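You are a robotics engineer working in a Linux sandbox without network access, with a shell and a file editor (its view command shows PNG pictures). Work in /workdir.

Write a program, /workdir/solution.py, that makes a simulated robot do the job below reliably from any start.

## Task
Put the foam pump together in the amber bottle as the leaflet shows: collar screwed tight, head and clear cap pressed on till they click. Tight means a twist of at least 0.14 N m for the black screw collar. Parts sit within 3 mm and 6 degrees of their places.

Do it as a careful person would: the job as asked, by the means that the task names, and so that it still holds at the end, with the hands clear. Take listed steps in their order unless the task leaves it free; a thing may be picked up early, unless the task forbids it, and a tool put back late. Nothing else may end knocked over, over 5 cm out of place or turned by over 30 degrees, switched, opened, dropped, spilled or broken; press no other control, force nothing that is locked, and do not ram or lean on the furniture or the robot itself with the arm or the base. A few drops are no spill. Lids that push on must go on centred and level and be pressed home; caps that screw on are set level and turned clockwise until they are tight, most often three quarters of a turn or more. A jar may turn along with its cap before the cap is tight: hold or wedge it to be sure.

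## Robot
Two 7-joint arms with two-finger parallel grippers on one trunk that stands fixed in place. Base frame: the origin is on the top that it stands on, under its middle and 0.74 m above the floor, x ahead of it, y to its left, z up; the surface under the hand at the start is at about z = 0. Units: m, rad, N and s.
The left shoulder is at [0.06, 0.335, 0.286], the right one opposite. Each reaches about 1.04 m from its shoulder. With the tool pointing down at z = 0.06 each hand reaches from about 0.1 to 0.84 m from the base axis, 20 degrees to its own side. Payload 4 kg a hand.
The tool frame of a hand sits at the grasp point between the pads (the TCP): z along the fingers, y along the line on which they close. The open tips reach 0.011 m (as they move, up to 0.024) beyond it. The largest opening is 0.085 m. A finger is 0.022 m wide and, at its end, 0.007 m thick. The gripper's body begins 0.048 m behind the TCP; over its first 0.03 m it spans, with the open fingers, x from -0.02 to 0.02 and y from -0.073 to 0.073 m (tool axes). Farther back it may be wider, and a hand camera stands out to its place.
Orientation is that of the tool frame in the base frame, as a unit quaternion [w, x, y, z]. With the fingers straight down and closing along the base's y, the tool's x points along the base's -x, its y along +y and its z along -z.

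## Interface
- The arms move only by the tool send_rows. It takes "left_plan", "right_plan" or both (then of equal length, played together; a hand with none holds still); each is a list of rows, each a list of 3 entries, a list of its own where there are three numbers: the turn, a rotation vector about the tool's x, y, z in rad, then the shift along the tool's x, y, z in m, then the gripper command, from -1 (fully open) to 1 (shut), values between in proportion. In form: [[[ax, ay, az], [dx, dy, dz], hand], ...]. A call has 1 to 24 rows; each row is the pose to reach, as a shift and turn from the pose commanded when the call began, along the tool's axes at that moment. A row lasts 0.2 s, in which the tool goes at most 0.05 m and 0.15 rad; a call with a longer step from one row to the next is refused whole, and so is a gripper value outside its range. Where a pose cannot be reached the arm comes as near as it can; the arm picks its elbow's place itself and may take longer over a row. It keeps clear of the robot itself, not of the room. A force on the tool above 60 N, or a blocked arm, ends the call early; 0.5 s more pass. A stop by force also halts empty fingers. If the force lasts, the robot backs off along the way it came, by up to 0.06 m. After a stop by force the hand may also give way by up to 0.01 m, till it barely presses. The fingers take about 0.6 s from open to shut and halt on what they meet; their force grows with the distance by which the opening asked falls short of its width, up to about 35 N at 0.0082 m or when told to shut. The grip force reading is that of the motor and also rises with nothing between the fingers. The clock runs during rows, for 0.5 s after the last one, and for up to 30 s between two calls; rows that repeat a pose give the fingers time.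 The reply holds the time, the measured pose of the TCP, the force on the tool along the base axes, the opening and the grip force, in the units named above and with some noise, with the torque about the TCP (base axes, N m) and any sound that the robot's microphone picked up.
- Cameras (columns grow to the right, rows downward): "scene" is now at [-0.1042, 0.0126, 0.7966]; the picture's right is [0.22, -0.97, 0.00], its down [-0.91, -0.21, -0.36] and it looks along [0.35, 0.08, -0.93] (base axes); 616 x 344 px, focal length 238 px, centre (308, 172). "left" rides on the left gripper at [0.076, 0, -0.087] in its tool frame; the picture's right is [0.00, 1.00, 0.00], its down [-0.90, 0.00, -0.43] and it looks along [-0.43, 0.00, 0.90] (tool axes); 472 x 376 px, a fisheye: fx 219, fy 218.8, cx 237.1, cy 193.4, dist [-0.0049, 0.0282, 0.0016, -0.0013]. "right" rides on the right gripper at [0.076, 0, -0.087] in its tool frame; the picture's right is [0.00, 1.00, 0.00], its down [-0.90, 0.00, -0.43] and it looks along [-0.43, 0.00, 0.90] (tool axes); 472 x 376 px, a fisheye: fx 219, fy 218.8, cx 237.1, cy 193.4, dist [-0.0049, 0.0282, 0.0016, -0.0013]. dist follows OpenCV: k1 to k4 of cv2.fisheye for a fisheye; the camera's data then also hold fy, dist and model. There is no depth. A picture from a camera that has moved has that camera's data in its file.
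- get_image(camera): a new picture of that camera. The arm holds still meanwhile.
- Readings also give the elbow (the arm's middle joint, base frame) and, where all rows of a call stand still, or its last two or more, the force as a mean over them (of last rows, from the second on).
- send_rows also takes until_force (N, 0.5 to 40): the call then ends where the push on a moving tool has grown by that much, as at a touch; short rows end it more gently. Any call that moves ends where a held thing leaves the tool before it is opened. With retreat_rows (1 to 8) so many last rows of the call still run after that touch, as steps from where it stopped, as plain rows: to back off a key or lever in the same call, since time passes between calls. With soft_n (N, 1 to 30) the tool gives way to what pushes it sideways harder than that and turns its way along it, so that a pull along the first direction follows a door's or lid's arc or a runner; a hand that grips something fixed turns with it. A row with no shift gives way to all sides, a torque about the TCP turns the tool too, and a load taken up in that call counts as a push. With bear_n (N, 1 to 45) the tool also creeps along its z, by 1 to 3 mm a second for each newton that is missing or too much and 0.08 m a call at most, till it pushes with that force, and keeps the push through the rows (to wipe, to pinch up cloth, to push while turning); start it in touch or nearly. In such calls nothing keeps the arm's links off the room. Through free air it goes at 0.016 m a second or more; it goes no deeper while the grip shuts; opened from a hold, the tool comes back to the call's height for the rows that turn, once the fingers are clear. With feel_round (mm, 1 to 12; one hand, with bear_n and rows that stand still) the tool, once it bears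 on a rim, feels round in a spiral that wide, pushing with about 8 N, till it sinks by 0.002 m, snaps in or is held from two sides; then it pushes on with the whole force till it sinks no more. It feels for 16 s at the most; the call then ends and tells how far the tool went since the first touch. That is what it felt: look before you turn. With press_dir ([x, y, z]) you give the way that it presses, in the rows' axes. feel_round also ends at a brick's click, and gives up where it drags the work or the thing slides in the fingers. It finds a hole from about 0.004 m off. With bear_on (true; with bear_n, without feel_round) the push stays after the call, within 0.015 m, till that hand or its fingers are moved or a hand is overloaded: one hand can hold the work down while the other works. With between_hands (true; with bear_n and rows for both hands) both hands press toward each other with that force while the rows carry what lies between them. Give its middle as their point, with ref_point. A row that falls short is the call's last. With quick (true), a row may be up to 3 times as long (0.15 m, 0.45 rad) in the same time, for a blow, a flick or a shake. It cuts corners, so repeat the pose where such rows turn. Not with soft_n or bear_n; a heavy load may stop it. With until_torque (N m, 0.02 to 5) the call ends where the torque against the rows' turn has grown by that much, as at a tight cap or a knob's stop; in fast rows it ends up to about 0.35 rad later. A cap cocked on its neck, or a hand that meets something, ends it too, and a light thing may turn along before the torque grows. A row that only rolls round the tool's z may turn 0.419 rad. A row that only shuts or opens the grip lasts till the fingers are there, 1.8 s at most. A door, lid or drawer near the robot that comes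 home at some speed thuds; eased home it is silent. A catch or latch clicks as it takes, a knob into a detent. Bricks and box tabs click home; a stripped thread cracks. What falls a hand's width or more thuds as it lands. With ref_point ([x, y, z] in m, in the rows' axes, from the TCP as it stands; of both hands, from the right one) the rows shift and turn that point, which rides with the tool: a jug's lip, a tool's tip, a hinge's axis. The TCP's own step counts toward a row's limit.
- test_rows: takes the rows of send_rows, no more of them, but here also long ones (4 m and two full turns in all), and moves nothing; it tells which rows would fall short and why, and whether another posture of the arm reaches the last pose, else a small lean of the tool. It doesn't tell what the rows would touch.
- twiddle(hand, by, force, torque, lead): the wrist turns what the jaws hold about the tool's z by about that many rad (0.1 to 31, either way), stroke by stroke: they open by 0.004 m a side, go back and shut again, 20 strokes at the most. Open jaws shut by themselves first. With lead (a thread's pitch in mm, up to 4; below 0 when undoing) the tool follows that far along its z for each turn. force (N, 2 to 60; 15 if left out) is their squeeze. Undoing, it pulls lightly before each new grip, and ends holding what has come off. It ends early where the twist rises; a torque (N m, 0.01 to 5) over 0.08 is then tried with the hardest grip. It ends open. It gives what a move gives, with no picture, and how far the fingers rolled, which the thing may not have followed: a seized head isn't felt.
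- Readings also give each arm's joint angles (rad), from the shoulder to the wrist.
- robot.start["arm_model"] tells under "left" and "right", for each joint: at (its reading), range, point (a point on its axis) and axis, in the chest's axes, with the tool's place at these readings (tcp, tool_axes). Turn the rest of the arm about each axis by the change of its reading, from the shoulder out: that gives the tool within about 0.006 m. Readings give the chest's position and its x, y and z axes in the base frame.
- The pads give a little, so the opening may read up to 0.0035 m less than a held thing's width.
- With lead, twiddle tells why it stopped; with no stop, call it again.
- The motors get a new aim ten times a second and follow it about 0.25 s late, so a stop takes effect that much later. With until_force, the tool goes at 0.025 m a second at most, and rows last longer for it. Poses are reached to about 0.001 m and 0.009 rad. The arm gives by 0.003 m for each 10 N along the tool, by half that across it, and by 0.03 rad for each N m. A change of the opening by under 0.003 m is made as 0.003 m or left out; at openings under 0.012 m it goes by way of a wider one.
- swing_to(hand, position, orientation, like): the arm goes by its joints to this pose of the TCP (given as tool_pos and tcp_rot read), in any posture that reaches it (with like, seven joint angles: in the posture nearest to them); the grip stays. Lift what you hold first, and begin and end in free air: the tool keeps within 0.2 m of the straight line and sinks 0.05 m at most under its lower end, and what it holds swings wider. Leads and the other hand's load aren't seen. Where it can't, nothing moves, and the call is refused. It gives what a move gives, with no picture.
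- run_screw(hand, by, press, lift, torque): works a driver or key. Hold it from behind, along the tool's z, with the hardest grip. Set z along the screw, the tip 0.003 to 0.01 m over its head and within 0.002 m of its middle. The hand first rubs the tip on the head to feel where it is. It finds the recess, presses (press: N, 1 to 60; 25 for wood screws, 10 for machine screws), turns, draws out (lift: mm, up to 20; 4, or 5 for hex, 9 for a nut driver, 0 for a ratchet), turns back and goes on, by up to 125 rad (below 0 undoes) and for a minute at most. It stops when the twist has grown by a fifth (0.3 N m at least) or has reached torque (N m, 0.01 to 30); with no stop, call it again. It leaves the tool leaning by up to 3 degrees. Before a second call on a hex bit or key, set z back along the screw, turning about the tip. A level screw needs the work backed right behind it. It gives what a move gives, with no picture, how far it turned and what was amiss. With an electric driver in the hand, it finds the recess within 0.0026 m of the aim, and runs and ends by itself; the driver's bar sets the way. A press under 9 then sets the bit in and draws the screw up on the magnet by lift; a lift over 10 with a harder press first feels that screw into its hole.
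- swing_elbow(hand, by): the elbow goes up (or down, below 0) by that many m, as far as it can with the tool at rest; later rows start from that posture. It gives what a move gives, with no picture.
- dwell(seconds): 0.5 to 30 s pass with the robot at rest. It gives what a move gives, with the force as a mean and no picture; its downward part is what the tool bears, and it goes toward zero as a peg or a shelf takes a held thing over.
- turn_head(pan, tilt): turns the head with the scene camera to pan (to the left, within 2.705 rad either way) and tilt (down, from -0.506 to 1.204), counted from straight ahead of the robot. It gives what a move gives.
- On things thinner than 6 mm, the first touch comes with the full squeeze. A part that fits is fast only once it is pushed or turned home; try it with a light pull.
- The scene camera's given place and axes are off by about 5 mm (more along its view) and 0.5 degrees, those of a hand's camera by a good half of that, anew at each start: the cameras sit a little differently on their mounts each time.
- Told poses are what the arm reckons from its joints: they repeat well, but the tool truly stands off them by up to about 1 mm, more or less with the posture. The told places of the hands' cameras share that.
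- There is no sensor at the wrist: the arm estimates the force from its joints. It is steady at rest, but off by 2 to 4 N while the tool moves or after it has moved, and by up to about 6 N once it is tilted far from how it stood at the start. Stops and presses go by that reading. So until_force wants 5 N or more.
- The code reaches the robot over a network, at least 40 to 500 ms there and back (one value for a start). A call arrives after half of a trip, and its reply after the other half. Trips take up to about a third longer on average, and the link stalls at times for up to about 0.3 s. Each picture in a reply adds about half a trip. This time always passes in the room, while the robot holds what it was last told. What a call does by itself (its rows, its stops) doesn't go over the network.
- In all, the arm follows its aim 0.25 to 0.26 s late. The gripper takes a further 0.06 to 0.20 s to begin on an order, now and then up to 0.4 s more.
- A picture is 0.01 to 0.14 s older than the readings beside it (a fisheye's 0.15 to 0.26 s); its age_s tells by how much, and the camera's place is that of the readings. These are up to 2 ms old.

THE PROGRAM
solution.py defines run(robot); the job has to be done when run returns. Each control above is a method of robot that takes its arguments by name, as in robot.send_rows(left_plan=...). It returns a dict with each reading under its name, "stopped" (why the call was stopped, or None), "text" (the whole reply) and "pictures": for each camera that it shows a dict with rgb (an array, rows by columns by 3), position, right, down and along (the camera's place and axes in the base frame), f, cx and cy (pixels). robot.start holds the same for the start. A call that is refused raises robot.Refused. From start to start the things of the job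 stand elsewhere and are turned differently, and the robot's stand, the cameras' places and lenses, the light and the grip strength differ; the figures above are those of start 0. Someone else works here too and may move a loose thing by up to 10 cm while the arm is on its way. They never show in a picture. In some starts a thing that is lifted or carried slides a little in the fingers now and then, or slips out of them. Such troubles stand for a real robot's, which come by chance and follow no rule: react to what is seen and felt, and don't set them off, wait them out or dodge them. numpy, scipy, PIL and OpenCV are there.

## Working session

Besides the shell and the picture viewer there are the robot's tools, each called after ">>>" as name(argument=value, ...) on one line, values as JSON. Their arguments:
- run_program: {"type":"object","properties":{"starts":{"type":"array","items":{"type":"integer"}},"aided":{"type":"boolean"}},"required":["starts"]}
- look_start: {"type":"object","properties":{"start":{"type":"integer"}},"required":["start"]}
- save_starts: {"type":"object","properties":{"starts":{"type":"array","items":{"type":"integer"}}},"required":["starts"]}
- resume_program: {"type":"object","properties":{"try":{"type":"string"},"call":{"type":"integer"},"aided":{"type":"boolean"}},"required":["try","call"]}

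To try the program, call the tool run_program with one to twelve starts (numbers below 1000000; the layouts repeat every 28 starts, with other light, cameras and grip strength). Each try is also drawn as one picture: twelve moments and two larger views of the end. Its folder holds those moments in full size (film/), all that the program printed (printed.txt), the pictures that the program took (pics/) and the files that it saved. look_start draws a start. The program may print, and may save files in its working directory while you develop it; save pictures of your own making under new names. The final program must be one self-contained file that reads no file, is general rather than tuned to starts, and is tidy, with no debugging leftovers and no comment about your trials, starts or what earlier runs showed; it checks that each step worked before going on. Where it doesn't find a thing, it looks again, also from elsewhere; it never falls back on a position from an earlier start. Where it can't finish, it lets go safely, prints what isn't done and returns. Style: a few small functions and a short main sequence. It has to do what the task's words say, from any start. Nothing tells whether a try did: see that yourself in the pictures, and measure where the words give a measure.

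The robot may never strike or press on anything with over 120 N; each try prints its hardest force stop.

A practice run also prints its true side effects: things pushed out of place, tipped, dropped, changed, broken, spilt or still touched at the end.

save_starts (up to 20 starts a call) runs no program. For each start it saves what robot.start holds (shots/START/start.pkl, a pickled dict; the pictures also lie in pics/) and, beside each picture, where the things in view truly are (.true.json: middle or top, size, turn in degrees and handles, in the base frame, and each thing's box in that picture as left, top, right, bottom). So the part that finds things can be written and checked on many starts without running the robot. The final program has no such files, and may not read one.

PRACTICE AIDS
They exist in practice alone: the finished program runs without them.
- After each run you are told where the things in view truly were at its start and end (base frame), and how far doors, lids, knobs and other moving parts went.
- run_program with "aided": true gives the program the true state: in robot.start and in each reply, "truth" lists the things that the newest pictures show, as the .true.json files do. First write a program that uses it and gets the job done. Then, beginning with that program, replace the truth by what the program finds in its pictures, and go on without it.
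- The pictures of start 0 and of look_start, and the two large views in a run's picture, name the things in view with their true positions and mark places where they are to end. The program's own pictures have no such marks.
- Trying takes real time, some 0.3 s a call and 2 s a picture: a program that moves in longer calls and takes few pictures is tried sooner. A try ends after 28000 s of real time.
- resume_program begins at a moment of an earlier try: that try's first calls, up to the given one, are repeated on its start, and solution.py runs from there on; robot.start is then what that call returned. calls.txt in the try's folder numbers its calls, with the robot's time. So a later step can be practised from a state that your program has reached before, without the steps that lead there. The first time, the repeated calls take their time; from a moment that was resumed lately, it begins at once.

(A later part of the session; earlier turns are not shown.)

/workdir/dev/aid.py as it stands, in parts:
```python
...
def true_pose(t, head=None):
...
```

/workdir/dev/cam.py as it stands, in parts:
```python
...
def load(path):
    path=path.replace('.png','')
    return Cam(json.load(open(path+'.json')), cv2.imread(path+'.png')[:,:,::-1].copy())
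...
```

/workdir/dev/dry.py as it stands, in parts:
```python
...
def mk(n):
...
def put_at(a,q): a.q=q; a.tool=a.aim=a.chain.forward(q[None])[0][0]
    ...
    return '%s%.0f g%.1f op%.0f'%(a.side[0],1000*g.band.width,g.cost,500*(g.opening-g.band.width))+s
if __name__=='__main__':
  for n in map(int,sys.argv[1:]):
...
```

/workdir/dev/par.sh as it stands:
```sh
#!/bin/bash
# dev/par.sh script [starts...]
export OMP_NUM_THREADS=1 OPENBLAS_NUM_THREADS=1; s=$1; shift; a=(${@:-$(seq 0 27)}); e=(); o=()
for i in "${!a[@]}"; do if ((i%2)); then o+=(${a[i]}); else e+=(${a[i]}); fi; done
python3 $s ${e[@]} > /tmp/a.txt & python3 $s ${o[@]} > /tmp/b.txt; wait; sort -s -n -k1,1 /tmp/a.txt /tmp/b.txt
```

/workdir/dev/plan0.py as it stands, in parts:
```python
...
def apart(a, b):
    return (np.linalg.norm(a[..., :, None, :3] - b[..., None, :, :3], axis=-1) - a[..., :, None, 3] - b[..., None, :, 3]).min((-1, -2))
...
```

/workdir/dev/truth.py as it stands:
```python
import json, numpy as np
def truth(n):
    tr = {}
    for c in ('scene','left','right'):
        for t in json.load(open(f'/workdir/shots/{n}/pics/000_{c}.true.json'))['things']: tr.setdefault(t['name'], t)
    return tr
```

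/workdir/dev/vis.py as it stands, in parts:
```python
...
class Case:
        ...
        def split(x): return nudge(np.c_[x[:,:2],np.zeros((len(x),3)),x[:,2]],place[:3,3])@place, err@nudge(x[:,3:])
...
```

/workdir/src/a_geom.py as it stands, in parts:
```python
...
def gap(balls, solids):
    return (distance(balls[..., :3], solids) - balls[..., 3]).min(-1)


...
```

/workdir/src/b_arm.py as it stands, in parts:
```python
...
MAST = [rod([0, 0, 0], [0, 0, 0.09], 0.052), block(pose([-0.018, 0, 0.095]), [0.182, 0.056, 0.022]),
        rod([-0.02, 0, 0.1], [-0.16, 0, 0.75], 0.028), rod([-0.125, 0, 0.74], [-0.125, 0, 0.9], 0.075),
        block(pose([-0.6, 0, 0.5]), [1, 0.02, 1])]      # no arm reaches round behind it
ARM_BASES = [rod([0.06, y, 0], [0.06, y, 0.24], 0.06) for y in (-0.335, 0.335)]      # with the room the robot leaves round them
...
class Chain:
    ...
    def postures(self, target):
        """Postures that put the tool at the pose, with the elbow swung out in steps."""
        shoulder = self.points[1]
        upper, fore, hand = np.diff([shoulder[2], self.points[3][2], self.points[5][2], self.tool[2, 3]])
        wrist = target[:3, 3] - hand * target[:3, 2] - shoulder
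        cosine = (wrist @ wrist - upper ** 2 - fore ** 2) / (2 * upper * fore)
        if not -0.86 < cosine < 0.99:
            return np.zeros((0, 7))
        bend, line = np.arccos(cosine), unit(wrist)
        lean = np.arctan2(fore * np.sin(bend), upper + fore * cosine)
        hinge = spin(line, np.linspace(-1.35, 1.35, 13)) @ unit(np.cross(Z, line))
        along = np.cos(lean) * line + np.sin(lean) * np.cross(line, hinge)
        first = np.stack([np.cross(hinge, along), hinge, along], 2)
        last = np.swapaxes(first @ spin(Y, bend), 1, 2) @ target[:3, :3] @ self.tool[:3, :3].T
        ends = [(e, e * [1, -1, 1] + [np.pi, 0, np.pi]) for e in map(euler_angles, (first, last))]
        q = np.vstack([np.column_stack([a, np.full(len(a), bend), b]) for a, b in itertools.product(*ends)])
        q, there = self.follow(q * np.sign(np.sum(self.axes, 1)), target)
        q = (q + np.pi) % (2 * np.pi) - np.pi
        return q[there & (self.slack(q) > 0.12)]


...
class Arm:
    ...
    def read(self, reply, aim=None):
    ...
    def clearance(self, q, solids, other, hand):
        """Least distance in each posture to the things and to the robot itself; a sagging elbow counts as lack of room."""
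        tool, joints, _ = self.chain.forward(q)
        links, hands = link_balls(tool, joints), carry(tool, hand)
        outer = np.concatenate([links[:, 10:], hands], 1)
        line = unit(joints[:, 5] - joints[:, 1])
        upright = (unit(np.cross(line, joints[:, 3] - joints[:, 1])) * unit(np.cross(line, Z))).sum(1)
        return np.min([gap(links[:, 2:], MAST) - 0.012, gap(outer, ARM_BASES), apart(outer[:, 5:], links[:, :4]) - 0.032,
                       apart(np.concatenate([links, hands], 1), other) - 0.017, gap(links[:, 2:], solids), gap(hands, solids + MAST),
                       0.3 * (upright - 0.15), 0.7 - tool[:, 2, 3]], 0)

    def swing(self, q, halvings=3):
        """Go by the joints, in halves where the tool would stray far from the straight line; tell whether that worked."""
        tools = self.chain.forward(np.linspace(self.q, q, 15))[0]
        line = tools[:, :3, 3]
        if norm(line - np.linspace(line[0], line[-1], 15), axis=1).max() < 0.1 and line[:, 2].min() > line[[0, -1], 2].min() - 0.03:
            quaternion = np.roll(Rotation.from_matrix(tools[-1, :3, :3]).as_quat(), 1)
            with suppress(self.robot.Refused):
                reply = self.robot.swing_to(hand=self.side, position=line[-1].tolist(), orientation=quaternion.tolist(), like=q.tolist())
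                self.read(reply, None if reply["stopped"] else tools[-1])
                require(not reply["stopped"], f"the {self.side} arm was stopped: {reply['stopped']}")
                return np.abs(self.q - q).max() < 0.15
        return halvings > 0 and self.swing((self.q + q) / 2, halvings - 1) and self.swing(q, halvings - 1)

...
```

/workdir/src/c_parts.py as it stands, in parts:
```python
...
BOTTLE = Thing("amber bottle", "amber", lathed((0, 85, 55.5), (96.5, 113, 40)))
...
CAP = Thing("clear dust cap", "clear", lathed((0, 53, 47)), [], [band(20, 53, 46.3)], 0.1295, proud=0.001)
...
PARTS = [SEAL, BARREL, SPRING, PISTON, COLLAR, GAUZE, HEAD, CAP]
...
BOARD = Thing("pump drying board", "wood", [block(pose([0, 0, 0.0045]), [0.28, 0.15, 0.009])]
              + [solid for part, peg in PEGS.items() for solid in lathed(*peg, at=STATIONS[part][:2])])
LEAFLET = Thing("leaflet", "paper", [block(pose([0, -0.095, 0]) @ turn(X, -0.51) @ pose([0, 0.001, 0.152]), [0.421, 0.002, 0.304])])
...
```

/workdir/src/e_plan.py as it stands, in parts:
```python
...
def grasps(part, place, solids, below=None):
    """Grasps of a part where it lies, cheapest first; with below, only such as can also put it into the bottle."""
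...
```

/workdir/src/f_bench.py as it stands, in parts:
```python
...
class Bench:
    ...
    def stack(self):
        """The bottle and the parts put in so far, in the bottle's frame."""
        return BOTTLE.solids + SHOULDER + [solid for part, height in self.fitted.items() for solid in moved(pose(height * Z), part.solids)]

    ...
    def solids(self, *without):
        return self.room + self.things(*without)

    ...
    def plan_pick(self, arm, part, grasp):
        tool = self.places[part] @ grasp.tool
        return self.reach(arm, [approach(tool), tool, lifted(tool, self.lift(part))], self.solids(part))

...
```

```bash
cd /workdir; python3 - <<'E'
s=open('src/b_arm.py').read()
old=s[s.index("        return np.min([gap(links[:, 2:], MAST)"):s.index("    def swing(")]
new='''        return np.min([gap(links[:, 2:], MAST) - 0.012, gap(outer, ARM_BASES), apart(outer[:, 5:], links[:, :4]) - 0.032,
                       apart(np.concatenate([links, hands], 1), other) - 0.017, gap(hands, solids + MAST),
                       gap(links[:, 2:4], solids) + 0.022, gap(links[:, 4:], solids), 0.3 * (upright - 0.15), 0.7 - tool[:, 2, 3]], 0)

'''
s=s.replace(old,new).replace("np.linspace(-1.35, 1.35, 13)","np.linspace(-1.35, 1.35, 19)")
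open('src/b_arm.py','w').write(s)
E
cat > /tmp/t66.py <<'E'
exec(open('/workdir/dev/dry.py').read().split("if __name__=='__main__':")[0])
np.set_printoptions(precision=3, suppress=True, linewidth=200)
b=mk(16)
for x in b.arms: put_at(x,b.parking[x])
for p in PARTS[:7]: b.places.pop(p); b.fitted[p]=p.seat
print(b.places[CAP], b.places[BOARD][:3,3], b.places[BOTTLE][:3,3], b.places[LEAFLET][:3,3], truth(16)[CAP.name])
G=list(grasps(CAP,b.places[CAP],b.solids(CAP))); print(len(G),[(round(g.cost,1), [bool(b.plan_pick(a,CAP,g)) for a in b.arms]) for g in G])
G=list(grasps(CAP,b.places[CAP],b.solids(CAP),b.stack())); print(len(G))
E
python3 /tmp/t66.py
```

```text
[[ 1.     0.018 -0.013  0.036]
 [-0.018  0.999 -0.036  0.019]
 [ 0.013  0.036  0.999  0.001]
 [ 0.     0.     0.     1.   ]] [ 0.152 -0.09   0.   ] [0.153 0.117 0.   ] [0.443 0.29  0.   ] {'name': 'clear dust cap', 'centre': [0.244, -0.133, 0.032], 'size': [0.047, 0.047, 0.053], 'yaw': 8.0, 'tilt': 15, 'foot_top_z': [-0.001, 0.065], 'box': [336, 158, 353, 181]}
0 []
0
```

```bash
cd /workdir; python3 - <<'E'
import pickle
exec(open('/workdir/dev/dry.py').read().split("if __name__=='__main__':")[0])
f=pickle.load(open('dev/found/found16.pkl','rb'))
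f[0][CAP.name]=true_pose(truth(16)[CAP.name]); print(f[0][CAP.name]); pickle.dump(f,open('dev/found/found16.pkl','wb'))
E
time dev/par.sh dev/dry.py
```

```text
[[ 0.96592583  0.          0.25881905  0.2371413 ]
 [ 0.          1.          0.         -0.133     ]
 [-0.25881905  0.          0.96592583  0.00640297]
 [ 0.          0.          0.          1.        ]]
0 22s  | seal:r10 g4.5 op5 | barr:l28 g2.8 op9 | spri:r10 g1.0 op9 | pist:r14 g0.1 op9 | coll:r47 g0.1 op9 hold l | inse:l9 g0.6 op9 | head:l20 g2.7 op9 lie l20 g1.1 op9 | cap:r46 g0.2 op9
1 14s  | seal:r10 g4.5 op5 | barr:r28 g2.3 op9 | spri:r10 g1.0 op9 | pist:r14 g0.1 op9 | coll:r47 g0.1 op9 hold l | inse:l9 g0.6 op9 | head:l20 g1.1 op9 | cap:r46 g0.2 op9
2 17s  | seal:r10 g4.5 op5 | barr:l28 g2.3 op9 | spri:r10 g1.0 op9 | pist:r14 g0.1 op9 | coll:r47 g0.1 op9 hold l | inse:l9 g0.6 op9 | head:l30 g1.1 op9 lie r24 g0.7 op9 | cap:r46 g0.1 op9
3 20s  | seal:r10 g4.5 op5 | barr:r28 g2.3 op9 | spri:r10 g1.0 op9 | pist:r14 g0.1 op9 | coll:r47 g0.1 op9 hold r | inse:l9 g0.6 op9 | head:l20 g2.5 op9 lie r24 g0.7 op9 | cap:l46 g0.2 op9
4 30s  | seal:l10 g4.5 op5 | barr:r28 g2.3 op9 | spri:r10 g1.7 op9 | pist:r14 g0.1 op9 | coll:l47 g0.2 op9 hold r | inse:r9 g0.6 op9 | head:r24 g1.5 op9 lie r24 g1.0 op9 | cap:l46 g0.2 op9
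5 18s  | seal:l10 g4.5 op5 | barr:l28 g2.4 op9 | spri:l10 g1.7 op9 | pist:l22 g1.6 op4 lie r14 g1.6 op9 | coll:l47 g0.1 op9 hold r | inse:r9 g0.6 op9 | head:r30 g2.2 op9 | cap:l46 g0.2 op9
6 16s  | seal:r10 g4.5 op5 | barr:l28 g2.8 op9 | spri:r10 g1.0 op9 | pist:r14 g0.1 op9 | coll:r47 g0.1 op9 hold l | inse:l9 g0.6 op9 | head:l20 g1.1 op9 | cap:r46 g0.2 op9
7 13s  | seal:r10 g4.5 op5 | barr:r28 g2.3 op9 | spri:r10 g1.0 op9 | pist:r14 g0.1 op9 | coll:r47 g0.1 op9 hold l | inse:l9 g0.6 op9 | head:l30 g2.1 op9 | cap:l46 g0.1 op9
8 12s  | seal:r10 g4.5 op5 | barr:r28 g2.3 op9 | spri:r10 g1.0 op9 | pist:r14 g1.9 op9 | coll:l47 g0.2 op9 hold l | inse:l9 g0.6 op9 | head:l20 g1.2 op9 | cap:r46 g0.2 op9
9 11s  | seal:l10 g4.5 op5 | barr:r28 g2.3 op9 | spri:l10 g1.7 op9 | pist:l14 g0.1 op9 | coll:l47 g0.1 op9 hold r | inse:r9 g0.6 op9 | head:r20 g1.1 op9 | cap:l46 g0.2 op9
10 29s  | seal:l10 g4.5 op5 | barr:l28 g2.4 op9 | spri:l10 g1.7 op9 | pist:l14 g0.1 op9 | coll:l47 g0.1 op9 hold r | inse:r9 g0.6 op9 | head:r24 g2.6 op4 lie r20 g1.1 op9 | cap:l46 g0.2 op9
11 11s  | seal:l10 g4.5 op5 | barr:r28 g2.3 op9 | spri:r10 g1.7 op9 | pist:l14 g0.3 op9 | coll:l47 g0.2 op9 hold r | inse:r9 g0.6 op9 | head:r20 g2.5 op4 | cap:r46 g0.2 op9
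12 13s  | seal:l10 g4.5 op5 | barr:l28 g2.4 op9 | spri:l10 g1.7 op9 | pist:l14 g0.1 op9 | coll:l47 g0.1 op9 hold r | inse:r9 g0.6 op9 | head:r20 g1.6 op9 | cap:r46 g0.2 op9
13 13s  | seal:r10 g4.5 op5 | barr:l28 g2.3 op9 | spri:l10 g1.0 op9 | pist:r14 g0.1 op9 | coll:r47 g0.1 op9 hold l | inse:l9 g0.6 op9 | head:l20 g1.5 op4 | cap:l46 g0.1 op9
14 14s  | seal:r10 g4.5 op5 | barr:r28 g1.5 op9 | spri:r10 g1.0 op9 | pist:r14 g0.1 op9 | coll:r47 g0.1 op9 hold l | inse:l9 g0.6 op9 | head:l20 g1.1 op9 | cap:r46 g0.2 op9
15 12s  | seal:l10 g4.5 op5 | barr:r28 g2.3 op9 | spri:l10 g1.7 op9 | pist:l14 g0.1 op9 | coll:l47 g0.1 op9 hold r | inse:r9 g0.6 op9 | head:r20 g1.2 op6 | cap:l46 g0.2 op9
16 13s  | seal:r10 g4.5 op5 | barr:r28 g2.3 op9 | spri:r10 g1.0 op9 | pist:r14 g0.1 op9 | coll:r47 g0.1 op9 hold r | inse:l9 g0.6 op9 | head:r30 g1.7 op9 | cap:r46 g0.1 op9
17 15s  | seal:r10 g4.5 op5 | barr:l39 g4.5 op9 | spri:r10 g1.0 op9 | pist:r14 g1.5 op9 | coll:r47 g0.1 op9 hold l | inse:l9 g0.6 op9 | head:l30 g3.7 op9 | cap:l46 g0.1 op9
18 13s  | seal:r10 g4.5 op5 | barr:r28 g2.4 op9 | spri:r10 g1.0 op9 | pist:r14 g1.8 op9 | coll:r47 g0.1 op9 hold r | inse:l9 g0.6 op9 | head:l24 g1.9 op9 | cap:l46 g0.2 op9
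19 11s  | seal:r10 g4.5 op5 | barr:r28 g1.5 op9 | spri:r10 g1.0 op9 | pist:r14 g2.1 op9 | coll:r47 g0.1 op9 hold r | inse:l9 g0.6 op9 | head:l20 g2.7 op9 | cap:l46 g0.2 op9
20 12s  | seal:r10 g4.5 op5 | barr:l28 g3.3 op4 | spri:r10 g1.0 op9 | pist:r14 g0.1 op9 | coll:r47 g0.1 op9 hold l | inse:l9 g0.6 op9 | head:l20 g1.1 op9 | cap:r46 g0.2 op9
21 13s  | seal:r10 g4.5 op5 | barr:l28 g2.3 op9 | spri:r10 g1.0 op9 | pist:r14 g1.4 op9 | coll:r47 g0.1 op9 hold r | inse:l9 g0.6 op9 | head:l24 g1.9 op6 | cap:l46 g0.1 op9
22 13s  | seal:r10 g4.5 op5 | barr:l28 g2.3 op9 | spri:r10 g1.0 op9 | pist:r14 g0.1 op9 | coll:r47 g0.3 op9 hold l | inse:l9 g0.6 op9 | head:l30 g1.3 op9 | cap:l46 g0.1 op9
23 14s  | seal:r10 g4.5 op5 | barr:r28 g1.5 op9 | spri:r10 g1.0 op9 | pist:r14 g2.0 op9 | coll:r47 g0.1 op9 hold l | inse:l9 g0.6 op9 | head:l30 g2.0 op9 | cap:r46 g0.2 op9
24 12s  | seal:r10 g4.5 op5 | barr:r28 g1.5 op9 | spri:r10 g1.0 op9 | pist:r14 g0.1 op9 | coll:r47 g0.1 op9 hold r | inse:l9 g0.6 op9 | head:l30 g2.1 op9 | cap:r46 g0.2 op9
25 15s  | seal:r10 g4.5 op5 | barr:l39 g3.7 op4 | spri:r10 g1.0 op9 | pist:r14 g0.1 op9 | coll:r47 g0.1 op9 hold l | inse:l9 g0.6 op9 | head:l30 g1.8 op9 | cap:r46 g0.2 op9
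26 12s  | seal:r10 g4.5 op5 | barr:l28 g2.3 op9 | spri:l10 g1.0 op9 | pist:r14 g0.1 op9 | coll:r47 g0.1 op9 hold l | inse:l9 g0.6 op9 | head:r30 g2.0 op9 | cap:l46 g0.2 op9
27 12s  | seal:r10 g4.5 op5 | barr:r28 g1.5 op9 | spri:r10 g1.0 op9 | pist:r14 g1.6 op9 | coll:r47 g0.1 op9 hold l | inse:l9 g0.6 op9 | head:l30 g2.3 op9 | cap:l46 g0.2 op9
real	3m47.995s
user	6m56.385s
sys	0m1.745s
```

```bash
cd /workdir; cat dev/build.sh dev/show.sh; cat dev/resume.py; cat dev/resume.txt; dev/build.sh dev/aid.py dev/hook.py; python3 -c "import ast;ast.parse(open('solution.py').read())"; df -h /workdir | tail -1
```

```text
#!/bin/bash
# usage: dev/build.sh [extra files appended]
cd /workdir && cat src/[a-z]_*.py "$@" > solution.py
#!/bin/bash
# dev/show.sh run from to : compact log
awk -v a=${2:-0} -v b=${3:-9999} '$1>=a && $1<=b' /workdir/runs/$1/log.txt | grep -v "refit\| let_go\| locate \| inspect " | sed -E 's/ cpu [0-9.]+//; s/-> None//; s/^ *([0-9]+) +[0-9]+ /\1/; s/ +/ /g; s/F \[[^]]* ([-0-9.]+) ?\]/Fz \1/' | cut -c1-${4:-150}

# ---- dev: go on from an 'add' record of one of the runs listed in dev/resume.txt
_fresh = run
def run(robot):
    import pickle
    if robot.start.get("t", 9) < 1: return _fresh(robot)
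    best = (9, None, None)
    for name in open('/workdir/dev/resume.txt').read().split():
        d = pickle.load(open(f'/workdir/runs/{name}/records.pkl', 'rb'))
        for rec in d['records']:
            if rec['fn'] == 'add':
                miss = max(np.abs(a['q'] - robot.start[a['side'] + '_joint angles']).max() for a in rec['args'][0][1]['arms'])
                if miss < best[0]: best = (miss, rec, d['start'])
    miss, rec, start = best
    robot.start.update({k: start[k] for k in ('arm_model', 'chest position')})
    b, snap = Bench(robot), rec['args'][0][1]
    for k, v in snap.items():
        if k not in ('places', 'fitted', 'parking', 'arms'): setattr(b, k, v)
    b.places = {NAMES[k]: v for k, v in snap['places'].items()}; b.fitted = {NAMES[k]: v for k, v in snap['fitted'].items()}
    b.parking = {a: snap['parking'][a.side] for a in b.arms}
    for a, d in zip(b.arms, snap['arms']):
        d = dict(d); a.chain.low, a.chain.high = d.pop('low'), d.pop('high'); vars(a).update(d); a.part = a.grasp = None
    STATE['call'] = rec['call']; TRUTH.update(rec['truth']); STATE['bench'] = b; log('RESUMED miss', miss)
    missing = PARTS[PARTS.index(NAMES[rec['args'][1][1]]):]
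    if 'EXPERIMENT' in globals(): return EXPERIMENT(b, robot)
    try:
        while missing:
            add(b, missing[0]); del missing[0]
    except Trouble as trouble: print(trouble)
    withdraw(b)
    print('missing', [p.name for p in missing])
059_start29 059_start34 059_start28
/dev/vda        252G  2.6G   79G   4% /
```

>>> run_program(starts=[37,38,39,40,41,42,43,44,45,46,48,49], aided=true)

```text
start 37: the program ran to its end; ended at 1678 s after 715 calls; force stops 0; side effects: none; picture: runs/064_start37/film.png
truly, at the start (base frame, m): amber bottle middle [0.159, -0.229, 0.057], turned -50.0 degrees; neck seal middle [0.205, -0.357, 0.026], turned -39.0 degrees; pump barrel middle [0.489, -0.403, 0.012], turned -145.0 degrees; pump spring middle [0.259, -0.401, 0.035], turned -39.0 degrees; teal piston middle [0.245, -0.309, 0.035], turned -60.0 degrees; black screw collar middle [0.31, -0.339, 0.028], turned -39.0 degrees; white pump head middle [0.359, -0.511, 0.02], turned 125.0 degrees; clear dust cap middle [0.364, -0.383, 0.036], turned -39.0 degrees; leaflet middle [0.319, -0.018, 0.133], turned -43.0 degrees; pump drying board middle [0.312, -0.392, 0.047], turned -39.0 degrees
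truly, at the end (base frame, m): amber bottle middle [0.161, -0.225, 0.057], turned -52.0 degrees; teal piston middle [0.161, -0.225, 0.134], turned -180.0 degrees; yellow gauze insert middle [0.314, -0.445, 0.031], turned -39.0 degrees; black screw collar middle [0.161, -0.225, 0.126], turned -18.0 degrees; white pump head middle [0.359, -0.511, 0.02], turned 125.0 degrees; clear dust cap middle [0.364, -0.383, 0.036], turned -39.0 degrees; leaflet middle [0.319, -0.018, 0.133], turned -43.0 degrees
black screw collar: the left arm was stopped: stopped (left hand): the arm was blocked (arm near the other arm); the commanded pose is now the measured one
black screw collar: no free way for the left arm
black screw collar: no free way for the left arm
black screw collar: it does not get tight
black screw collar: it does not get tight
black screw collar: it does not get tight
black screw collar: it does not get tight
black screw collar: it does not get tight
gave up on the black screw collar
Not done: black screw collar, yellow gauze insert, white pump head, clear dust cap
calls 715 t 1677.8 cpu 171

start 38: the program ran to its end; ended at 2392 s after 854 calls; force stops 0; side effects: none; picture: runs/064_start38/film.png
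truly, at the start (base frame, m): amber bottle middle [0.121, -0.206, 0.057], turned -51.0 degrees; neck seal middle [0.183, -0.351, 0.026], turned -47.0 degrees; pump barrel middle [0.385, -0.45, 0.072], turned -47.0 degrees; pump spring middle [0.231, -0.402, 0.035], turned -47.0 degrees; teal piston middle [0.241, -0.327, 0.035], turned -39.0 degrees; yellow gauze insert middle [0.278, -0.453, 0.031], turned -47.0 degrees; black screw collar middle [0.29, -0.348, 0.028], turned -47.0 degrees; white pump head middle [0.38, -0.539, 0.015], turned -23.0 degrees; clear dust cap middle [0.337, -0.399, 0.036], turned -47.0 degrees; leaflet middle [0.312, -0.025, 0.133], turned -39.0 degrees; pump drying board middle [0.284, -0.4, 0.047], turned -47.0 degrees
truly, at the end (base frame, m): amber bottle middle [0.12, -0.203, 0.057], turned -53.0 degrees; black screw collar middle [0.121, -0.203, 0.119], turned -58.0 degrees; white pump head middle [0.121, -0.2, 0.161], turned 177.0 degrees; clear dust cap middle [0.121, -0.203, 0.156], turned -165.0 degrees; leaflet middle [0.312, -0.025, 0.133], turned -39.0 degrees
black screw collar: it does not get tight
black screw collar: the amber bottle is nowhere to be seen
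black screw collar: no free way for the left arm
white pump head: it is not in its place
white pump head: it is not in its place
The pump is put together.
calls 854 t 2391.7 cpu 901

start 39: the program ran to its end; ended at 1158 s after 442 calls; force stops 0; side effects: none; picture: runs/064_start39/film.png
truly, at the start (base frame, m): amber bottle middle [0.162, -0.202, 0.057], turned -76.0 degrees; neck seal middle [0.19, -0.364, 0.026], turned -43.0 degrees; pump barrel middle [0.327, -0.534, 0.017], turned 6.0 degrees; pump spring middle [0.241, -0.412, 0.035], turned -43.0 degrees; teal piston middle [0.172, -0.31, 0.026], turned 45.0 degrees; black screw collar middle [0.296, -0.354, 0.028], turned -43.0 degrees; white pump head middle [0.367, -0.503, 0.02], turned -112.0 degrees; clear dust cap middle [0.347, -0.402, 0.036], turned -43.0 degrees; leaflet middle [0.308, 0.025, 0.133], turned -25.0 degrees; pump drying board middle [0.294, -0.407, 0.047], turned -43.0 degrees
truly, at the end (base frame, m): amber bottle middle [0.162, -0.201, 0.057], turned -75.0 degrees; black screw collar middle [0.162, -0.201, 0.119], turned -62.0 degrees; white pump head middle [0.16, -0.205, 0.161], turned -29.0 degrees; clear dust cap middle [0.162, -0.201, 0.156], turned 107.0 degrees; leaflet middle [0.308, 0.025, 0.133], turned -25.0 degrees
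The pump is put together.
calls 442 t 1158.3 cpu 152

start 40: the program ran to its end; ended at 1160 s after 388 calls; force stops 0; side effects: none; picture: runs/064_start40/film.png
truly, at the start (base frame, m): amber bottle middle [0.166, -0.204, 0.057], turned -27.0 degrees; neck seal middle [0.19, -0.35, 0.026], turned -40.0 degrees; pump barrel middle [0.403, -0.422, 0.072], turned -40.0 degrees; pump spring middle [0.244, -0.395, 0.035], turned -40.0 degrees; teal piston middle [0.268, -0.266, 0.035], turned -13.0 degrees; yellow gauze insert middle [0.298, -0.439, 0.031], turned -40.0 degrees; black screw collar middle [0.295, -0.333, 0.028], turned -40.0 degrees; white pump head middle [0.437, -0.551, 0.011], turned -16.0 degrees; clear dust cap middle [0.349, -0.378, 0.036], turned -40.0 degrees; leaflet middle [0.267, 0.049, 0.133], turned -32.0 degrees; pump drying board middle [0.297, -0.386, 0.047], turned -40.0 degrees
truly, at the end (base frame, m): amber bottle middle [0.166, -0.205, 0.057], turned -28.0 degrees; black screw collar middle [0.166, -0.205, 0.119], turned 72.0 degrees; white pump head middle [0.165, -0.208, 0.161], turned -35.0 degrees; clear dust cap middle [0.166, -0.205, 0.156], turned 48.0 degrees; leaflet middle [0.267, 0.049, 0.133], turned -32.0 degrees
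The pump is put together.
calls 388 t 1159.6 cpu 192

start 41: the program ran to its end; ended at 1045 s after 382 calls; force stops 0; side effects: none; picture: runs/064_start41/film.png
truly, at the start (base frame, m): amber bottle middle [0.185, 0.135, 0.057], turned -69.0 degrees; neck seal middle [0.112, 0.015, 0.026], turned -90.0 degrees; pump barrel middle [0.16, -0.243, 0.016], turned -153.0 degrees; pump spring middle [0.112, -0.055, 0.035], turned -90.0 degrees; teal piston middle [0.219, 0.042, 0.035], turned -179.0 degrees; yellow gauze insert middle [0.112, -0.125, 0.031], turned -90.0 degrees; black screw collar middle [0.226, -0.028, 0.028], turned -52.0 degrees; white pump head middle [0.058, -0.178, 0.014], turned -34.0 degrees; clear dust cap middle [0.192, -0.125, 0.036], turned -90.0 degrees; leaflet middle [0.41, 0.257, 0.133], turned -91.0 degrees
truly, at the end (base frame, m): amber bottle middle [0.186, 0.137, 0.057], turned -69.0 degrees; black screw collar middle [0.186, 0.137, 0.119], turned -66.0 degrees; white pump head middle [0.183, 0.139, 0.161], turned -118.0 degrees; clear dust cap middle [0.186, 0.137, 0.156], turned -72.0 degrees; leaflet middle [0.41, 0.257, 0.133], turned -91.0 degrees
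The pump is put together.
calls 382 t 1045.2 cpu 144

start 42: the program ran to its end; ended at 2554 s after 1114 calls; force stops 0; side effects: none; picture: runs/064_start42/film.png
truly, at the start (base frame, m): amber bottle middle [0.152, 0.178, 0.057], turned -112.0 degrees; neck seal middle [0.112, 0.015, 0.026], turned -90.0 degrees; pump barrel middle [0.192, -0.195, 0.072], turned -90.0 degrees; pump spring middle [0.112, -0.055, 0.035], turned -90.0 degrees; teal piston middle [0.218, 0.006, 0.035], turned -45.0 degrees; yellow gauze insert middle [0.112, -0.125, 0.031], turned -90.0 degrees; black screw collar middle [0.192, -0.055, 0.028], turned -90.0 degrees; white pump head middle [0.058, -0.148, 0.013], turned -129.0 degrees; clear dust cap middle [0.192, -0.125, 0.036], turned -90.0 degrees; leaflet middle [0.418, 0.293, 0.133], turned -104.0 degrees; pump drying board middle [0.152, -0.09, 0.047], turned -90.0 degrees
truly, at the end (base frame, m): amber bottle middle [0.151, 0.177, 0.057], turned -109.0 degrees; teal piston middle [0.151, 0.177, 0.134], turned -34.0 degrees; black screw collar middle [0.151, 0.177, 0.119], turned -150.0 degrees; white pump head middle [0.159, 0.185, 0.173], turned -116.0 degrees; clear dust cap middle [0.192, -0.125, 0.036], turned -90.0 degrees; leaflet middle [0.418, 0.293, 0.133], turned -104.0 degrees
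white pump head: it is not in its place
white pump head: it is not in its place
white pump head: it is not in its place
white pump head: it is not in its place
white pump head: the amber bottle is no longer where it was
white pump head: it is not in its place
white pump head: the fingers did not get hold of it
white pump head: it is not in its place
gave up on the white pump head
Not done: white pump head, clear dust cap
calls 1114 t 2553.9 cpu 240

start 43: the program ran to its end; ended at 2686 s after 874 calls; force stops 0; side effects: none; picture: runs/064_start43/film.png
truly, at the start (base frame, m): amber bottle middle [0.163, -0.221, 0.057], turned -42.0 degrees; neck seal middle [0.202, -0.335, 0.026], turned -48.0 degrees; pump barrel middle [0.424, -0.419, 0.017], turned -171.0 degrees; pump spring middle [0.248, -0.388, 0.035], turned -48.0 degrees; teal piston middle [0.281, -0.266, 0.035], turned -84.0 degrees; black screw collar middle [0.308, -0.334, 0.028], turned -48.0 degrees; white pump head middle [0.346, -0.461, 0.02], turned 77.0 degrees; clear dust cap middle [0.355, -0.387, 0.036], turned -48.0 degrees; leaflet middle [0.333, -0.001, 0.133], turned -38.0 degrees; pump drying board middle [0.301, -0.387, 0.047], turned -48.0 degrees
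truly, at the end (base frame, m): amber bottle middle [0.165, -0.219, 0.057], turned -38.0 degrees; black screw collar middle [0.165, -0.219, 0.119], turned -38.0 degrees; white pump head middle [0.164, -0.216, 0.161], turned -164.0 degrees; clear dust cap middle [0.165, -0.219, 0.156], turned -175.0 degrees; leaflet middle [0.333, 0.0, 0.133], turned -38.0 degrees
black screw collar: no hand can get a sight of the place
black screw collar: the amber bottle is nowhere to be seen
black screw collar: no hand can get a sight of the place
black screw collar: the amber bottle is nowhere to be seen
white pump head: it is not in its place
white pump head: it is not in its place
The pump is put together.
calls 874 t 2685.9 cpu 1607

start 44: the program ran to its end; ended at 1001 s after 413 calls; force stops 0; side effects: none; picture: runs/064_start44/film.png
truly, at the start (base frame, m): amber bottle middle [0.154, 0.119, 0.057], turned -113.0 degrees; neck seal middle [0.112, 0.015, 0.026], turned -90.0 degrees; pump barrel middle [0.209, -0.22, 0.017], turned 89.0 degrees; pump spring middle [0.112, -0.055, 0.035], turned -90.0 degrees; teal piston middle [0.172, -0.003, 0.035], turned -2.0 degrees; yellow gauze insert middle [0.112, -0.125, 0.031], turned -90.0 degrees; black screw collar middle [0.156, -0.063, 0.028], turned -5.0 degrees; white pump head middle [0.217, -0.045, 0.021], turned -159.0 degrees; clear dust cap middle [0.244, -0.133, 0.032], turned 8.0 degrees; leaflet middle [0.443, 0.29, 0.133], turned -87.0 degrees; pump drying board middle [0.152, -0.09, 0.047], turned -90.0 degrees
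truly, at the end (base frame, m): amber bottle middle [0.153, 0.123, 0.057], turned -110.0 degrees; teal piston middle [0.153, 0.124, 0.134], turned 25.0 degrees; black screw collar middle [0.153, 0.123, 0.119], turned -39.0 degrees; white pump head middle [0.151, 0.121, 0.161], turned -42.0 degrees; clear dust cap middle [0.153, 0.123, 0.156], turned 94.0 degrees
The pump is put together.
calls 413 t 1000.7 cpu 144

start 45: the program ran to its end; ended at 2575 s after 816 calls; force stops 0; side effects: fp barrel on the floor; picture: runs/064_start45/film.png
truly, at the start (base frame, m): amber bottle middle [0.156, 0.174, 0.057], turned -57.0 degrees; neck seal middle [0.112, 0.015, 0.026], turned -90.0 degrees; pump barrel middle [0.135, -0.195, 0.02], turned -132.0 degrees; pump spring middle [0.112, -0.055, 0.035], turned -90.0 degrees; teal piston middle [0.269, 0.07, 0.009], turned -32.0 degrees; yellow gauze insert middle [0.112, -0.125, 0.031], turned -90.0 degrees; black screw collar middle [0.247, -0.045, 0.023], turned -86.0 degrees; white pump head middle [0.063, -0.243, 0.011], turned -151.0 degrees; clear dust cap middle [0.192, -0.125, 0.036], turned -90.0 degrees; leaflet middle [0.448, 0.166, 0.133], turned -79.0 degrees
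truly, at the end (base frame, m): amber bottle middle [0.156, 0.174, 0.057], turned -57.0 degrees; neck seal middle [0.156, 0.174, 0.112], turned -161.0 degrees; pump barrel middle [-0.196, -0.288, -0.728], turned 19.0 degrees; pump spring middle [0.112, -0.055, 0.035], turned -90.0 degrees; teal piston middle [0.269, 0.07, 0.009], turned -32.0 degrees; yellow gauze insert middle [0.112, -0.125, 0.031], turned -90.0 degrees; black screw collar middle [0.247, -0.045, 0.023], turned -86.0 degrees; white pump head middle [0.063, -0.243, 0.011], turned -151.0 degrees; clear dust cap middle [0.192, -0.125, 0.036], turned -90.0 degrees
pump barrel: it slipped out of the fingers
pump barrel: the pump barrel is nowhere to be seen
pump barrel: the pump barrel is nowhere to be seen
pump barrel: the pump barrel is nowhere to be seen
pump barrel: the pump barrel is nowhere to be seen
pump barrel: the pump barrel is nowhere to be seen
pump barrel: the pump barrel is nowhere to be seen
pump barrel: the pump barrel is nowhere to be seen
gave up on the pump barrel
Not done: pump barrel, pump spring, teal piston, black screw collar, yellow gauze insert, white pump head, clear dust cap
calls 816 t 2575.4 cpu 533

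start 46: the program ran to its end; ended at 1083 s after 402 calls; force stops 0; side effects: none; picture: runs/064_start46/film.png
truly, at the start (base frame, m): amber bottle middle [0.195, 0.173, 0.057], turned -65.0 degrees; neck seal middle [0.112, 0.015, 0.026], turned -90.0 degrees; pump barrel middle [0.221, -0.224, 0.017], turned 132.0 degrees; pump spring middle [0.112, -0.055, 0.035], turned -90.0 degrees; teal piston middle [0.188, 0.101, 0.01], turned 7.0 degrees; yellow gauze insert middle [0.112, -0.125, 0.031], turned -90.0 degrees; black screw collar middle [0.212, -0.02, 0.028], turned -114.0 degrees; white pump head middle [0.085, -0.227, 0.019], turned -76.0 degrees; clear dust cap middle [0.192, -0.125, 0.036], turned -90.0 degrees; leaflet middle [0.446, 0.271, 0.133], turned -84.0 degrees
truly, at the end (base frame, m): amber bottle middle [0.195, 0.173, 0.057], turned -63.0 degrees; black screw collar middle [0.195, 0.173, 0.119], turned 178.0 degrees; white pump head middle [0.194, 0.176, 0.161], turned -165.0 degrees; clear dust cap middle [0.195, 0.173, 0.156], turned -74.0 degrees
The pump is put together.
calls 402 t 1083.1 cpu 147

start 48: the program ran to its end; ended at 2034 s after 918 calls; force stops 0; side effects: none; picture: runs/064_start48/film.png
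truly, at the start (base frame, m): amber bottle middle [0.185, 0.177, 0.057], turned -110.0 degrees; neck seal middle [0.101, 0.005, 0.026], turned -87.0 degrees; pump barrel middle [0.243, -0.241, 0.012], turned -79.0 degrees; pump spring middle [0.104, -0.064, 0.035], turned -87.0 degrees; teal piston middle [0.174, 0.028, 0.035], turned 9.0 degrees; yellow gauze insert middle [0.108, -0.134, 0.031], turned -87.0 degrees; black screw collar middle [0.184, -0.061, 0.028], turned -87.0 degrees; white pump head middle [0.082, -0.193, 0.02], turned 84.0 degrees; clear dust cap middle [0.188, -0.131, 0.036], turned -87.0 degrees; leaflet middle [0.427, 0.315, 0.133], turned -109.0 degrees; pump drying board middle [0.146, -0.098, 0.047], turned -87.0 degrees
truly, at the end (base frame, m): amber bottle middle [0.186, 0.18, 0.057], turned -113.0 degrees; black screw collar middle [0.186, 0.18, 0.119], turned 160.0 degrees; white pump head middle [0.183, 0.182, 0.161], turned -121.0 degrees; clear dust cap middle [0.186, 0.18, 0.156], turned -55.0 degrees; leaflet middle [0.427, 0.315, 0.133], turned -109.0 degrees
black screw collar: the hand can't get above the collar
white pump head: it is not in its place
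white pump head: it is not in its place
white pump head: it is not in its place
white pump head: it is not in its place
white pump head: it is not in its place
The pump is put together.
calls 918 t 2034.0 cpu 228

start 49: the program ran to its end; ended at 1105 s after 397 calls; force stops 0; side effects: none; picture: runs/064_start49/film.png
truly, at the start (base frame, m): amber bottle middle [0.193, 0.108, 0.057], turned -96.0 degrees; neck seal middle [0.112, 0.015, 0.026], turned -90.0 degrees; pump barrel middle [0.223, -0.202, 0.018], turned -38.0 degrees; pump spring middle [0.112, -0.055, 0.035], turned -90.0 degrees; teal piston middle [0.281, 0.056, 0.009], turned 99.0 degrees; yellow gauze insert middle [0.112, -0.125, 0.031], turned -90.0 degrees; black screw collar middle [0.192, -0.055, 0.028], turned -90.0 degrees; white pump head middle [0.059, -0.254, 0.011], turned -145.0 degrees; clear dust cap middle [0.192, -0.125, 0.036], turned -90.0 degrees; leaflet middle [0.418, 0.31, 0.133], turned -87.0 degrees
truly, at the end (base frame, m): amber bottle middle [0.191, 0.109, 0.057], turned -96.0 degrees; teal piston middle [0.192, 0.109, 0.134], turned -148.0 degrees; black screw collar middle [0.191, 0.109, 0.119], turned -139.0 degrees; white pump head middle [0.19, 0.111, 0.161], turned -133.0 degrees; clear dust cap middle [0.191, 0.109, 0.156], turned -70.0 degrees; leaflet middle [0.418, 0.31, 0.133], turned -87.0 degrees
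pump barrel: it slipped out of the fingers
white pump head: it is not in its place
The pump is put together.
calls 397 t 1105.2 cpu 144
```

```bash
cd /workdir; grep -n "add collar" runs/064_start37/log.txt; dev/show.sh 064_start37 150 420 230 | sed -n '/screw_tight/,$p' | head -90
```

```text
94: 168   510 add collar 
208 screw_tight 
209 grip right [85.0] -> [85.3] gf 0.1 Fz -2.6
214 confirm bottle -> q0.19/973 [-1.0 1.2 -0.5] tilt 0/0
216 move right touch 6.0 True at [167.1 -228.8 41.7] short [-0.4 0.5 -0.2] Fz 3.3 w [85.3]
217 grip right [47.0] -> [54.7] gf 42.9 Fz 3.8
217 twist_collar left 
218 grip left [70.0] -> [70.4] gf 0.1 Fz -2.3
221 refused swing_to it found no way there; nothing moved
223 refused swing_to it found no way there; nothing moved
225 refused swing_to it found no way there; nothing moved
227 refused swing_to it found no way there; nothing moved
227 swing astray left [-1.503 -0.302 -2.25 1.756 -1.361 1.859 -1.984] [-1.482 -0.777 -2.523 1.226 -0.44 1.269 -0.51 ] got [-1.422 -0.761 -2.349 1.285 -0.642 1.4 -0.635]
229 refused swing_to it found no way there; nothing moved
231 refused swing_to it found no way there; nothing moved
232 refused swing_to it found no way there; nothing moved
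234 refused swing_to it found no way there; nothing moved
234 swing astray left [-1.73 -0.565 -2.429 0.834 -0.464 1.529 -0.578] [-1.482 -0.777 -2.523 1.226 -0.44 1.269 -0.51 ] got [-1.524 -0.721 -2.368 1.086 -0.534 1.384 -0.494]
236 refused swing_to it found no way there; nothing moved
238 refused swing_to it found no way there; nothing moved
239 refused swing_to it found no way there; nothing moved
241 refused swing_to it found no way there; nothing moved
241 swing astray left [-1.855 -0.675 -2.159 0.572 -0.836 1.1 -0.791] [-1.482 -0.777 -2.523 1.226 -0.44 1.269 -0.51 ] got [-1.571 -0.759 -2.262 1. -0.688 1.22 -0.567]
243 refused swing_to it found no way there; nothing moved
245 STOP swing_to stopped (left hand): the arm was blocked (arm near the other arm); the commanded pose is now the measured one
245 STOPPED swing left [-1.63 -0.78 -2.164 0.881 -0.904 1.436 -0.48 ] [-1.551 -0.877 -2.319 1.071 -0.698 1.432 -0.556] [[ 0.272 -0.318 0.339]
245 STOPPED swing left [-1.744 -0.651 -2.128 0.696 -1.025 1.401 -0.429] [-1.551 -0.877 -2.319 1.071 -0.698 1.432 -0.556] [[ 0.324 -0.333 0.509]
245 TROUBLE the left arm was stopped: stopped (left hand): the arm was blocked (arm near the other arm); the commanded pose is now the measured one
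246 grip right [85.0] -> [85.3] gf 0.1 Fz 3.5
247 recover collar 
257 spot bottle -> True q0.15/1884 [-1.2 0.7 -0.5] tilt 0/0
263 confirm bottle -> q0.23/1832 [-1.5 1.0 -0.5] tilt 0/0
263 spot_fitted collar -> q0.24/1189 [-1.7 1.0 -0.3] tilt 1/0 true [0.161, -0.228, 0.126]
263 screw_tight 
264 grip right [85.0] -> [85.3] gf 0.0 Fz -2.4
270 confirm bottle -> q0.19/975 [-1.5 1.0 -0.5] tilt 0/0
272 move right touch 6.0 True at [166.8 -228.7 42.1] short [-0.2 -0.5 0.2] Fz 1.5 w [85.3]
273 grip right [47.0] -> [54.7] gf 43.4 Fz 1.7
273 twist_collar left 
274 grip left [70.0] -> [70.4] gf 0.1 Fz -1.6
278 refused swing_to it found no way there; nothing moved
280 refused swing_to it found no way there; nothing moved
282 refused swing_to it found no way there; nothing moved
284 refused swing_to it found no way there; nothing moved
284 swing astray left [-1.384 -0.656 -2.133 1.426 -0.667 1.386 -1.087] [-1.48 -0.775 -2.522 1.23 -0.44 1.268 -0.625] got [-1.405 -0.803 -2.332 1.251 -0.569 1.325 -0.62 ]
286 refused swing_to it found no way there; nothing moved
288 refused swing_to it found no way there; nothing moved
290 refused swing_to it found no way there; nothing moved
292 refused swing_to it found no way there; nothing moved
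292 swing astray left [-1.66 -0.436 -2.309 1.189 -0.312 1.632 -0.909] [-1.48 -0.775 -2.522 1.23 -0.44 1.268 -0.625] got [-1.457 -0.768 -2.382 1.213 -0.503 1.349 -0.616]
294 refused swing_to it found no way there; nothing moved
296 refused swing_to it found no way there; nothing moved
298 refused swing_to it found no way there; nothing moved
299 refused swing_to it found no way there; nothing moved
299 swing astray left [-1.613 -0.529 -2.292 1.154 -0.695 1.4 -0.436] [-1.48 -0.775 -2.522 1.23 -0.44 1.268 -0.625] got [-1.513 -0.719 -2.456 1.211 -0.511 1.304 -0.571]
301 refused swing_to it found no way there; nothing moved
303 refused swing_to it found no way there; nothing moved
305 refused swing_to it found no way there; nothing moved
307 refused swing_to it found no way there; nothing moved
307 swing astray left [-1.599 -0.546 -2.005 1.07 -0.646 1.157 -0.195] [-1.48 -0.775 -2.522 1.23 -0.44 1.268 -0.625] got [-1.468 -0.763 -2.398 1.21 -0.504 1.271 -0.552]
307 TROUBLE no free way for the left arm
308 grip right [85.0] -> [84.7] gf 0.1 Fz 1.3
309 recover collar 
317 spot bottle -> True q0.22/1901 [-0.3 0.9 -0.5] tilt 0/0
322 confirm bottle -> q0.23/1843 [0.0 0.6 -0.5] tilt 0/0
322 spot_fitted collar -> q0.24/1222 [0.0 0.7 0.1] tilt 0/0 true [0.161, -0.227, 0.126]
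322 screw_tight 
323 grip right [85.0] -> [84.7] gf 0.1 Fz 1.
328 confirm bottle -> q0.18/1302 [0.7 0.1 -0.5] tilt 0/0
330 move right touch 6.0 True at [153.9 -222.9 46.0] short [0.0 0.2 -0.1] Fz -0.5 w [84.7]
331 grip right [47.0] -> [55.8] gf 43.5 Fz -0.4
331 twist_collar left 
332 grip left [70.0] -> [70.4] gf 0.0 Fz -2.3
339 refused swing_to it found no way there; nothing moved
341 refused swing_to it found no way there; nothing moved
343 refused swing_to it found no way there; nothing moved
345 refused swing_to it found no way there; nothing moved
345 swing astray left [-1.487 -0.876 -2.197 1.391 2.229 -0.853 -0.244] [-1.484 -0.776 -2.523 1.229 2.702 -1.268 -0.08 ] got [-1.419 -0.827 -2.334 1.248 2.531 -1.264 -0.037]
349 refused swing_to it found no way there; nothing moved
351 refused swing_to it found no way there; nothing moved
353 refused swing_to it found no way there; nothing moved
355 refused swing_to it found no way there; nothing moved
355 swing astray left [-1.826 -0.651 -2.079 1.103 2.477 -1.332 0.375] [-1.484 -0.776 -2.523 1.229 2.702 -1.268 -0.08 ] got [-1.45 -0.813 -2.279 1.21 2.538 -1.333 0.056]
359 refused swing_to it found no way there; nothing moved
361 refused swing_to it found no way there; nothing moved
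363 refused swing_to it found no way there; nothing moved
365 refused swing_to it found no way there; nothing moved
365 swing astray left [-1.525 -0.752 -2.314 1.389 2.339 -1.293 0.106] [-1.484 -0.776 -2.523 1.229 2.702 -1.268 -0.08 ] got [-1.401 -0.833 -2.29 1.246 2.505 -1.337 0.033]
367 refused swing_to it found no way there; nothing moved
369 refused swing_to it found no way there; nothing moved
371 refused swing_to it found no way there; nothing moved
```

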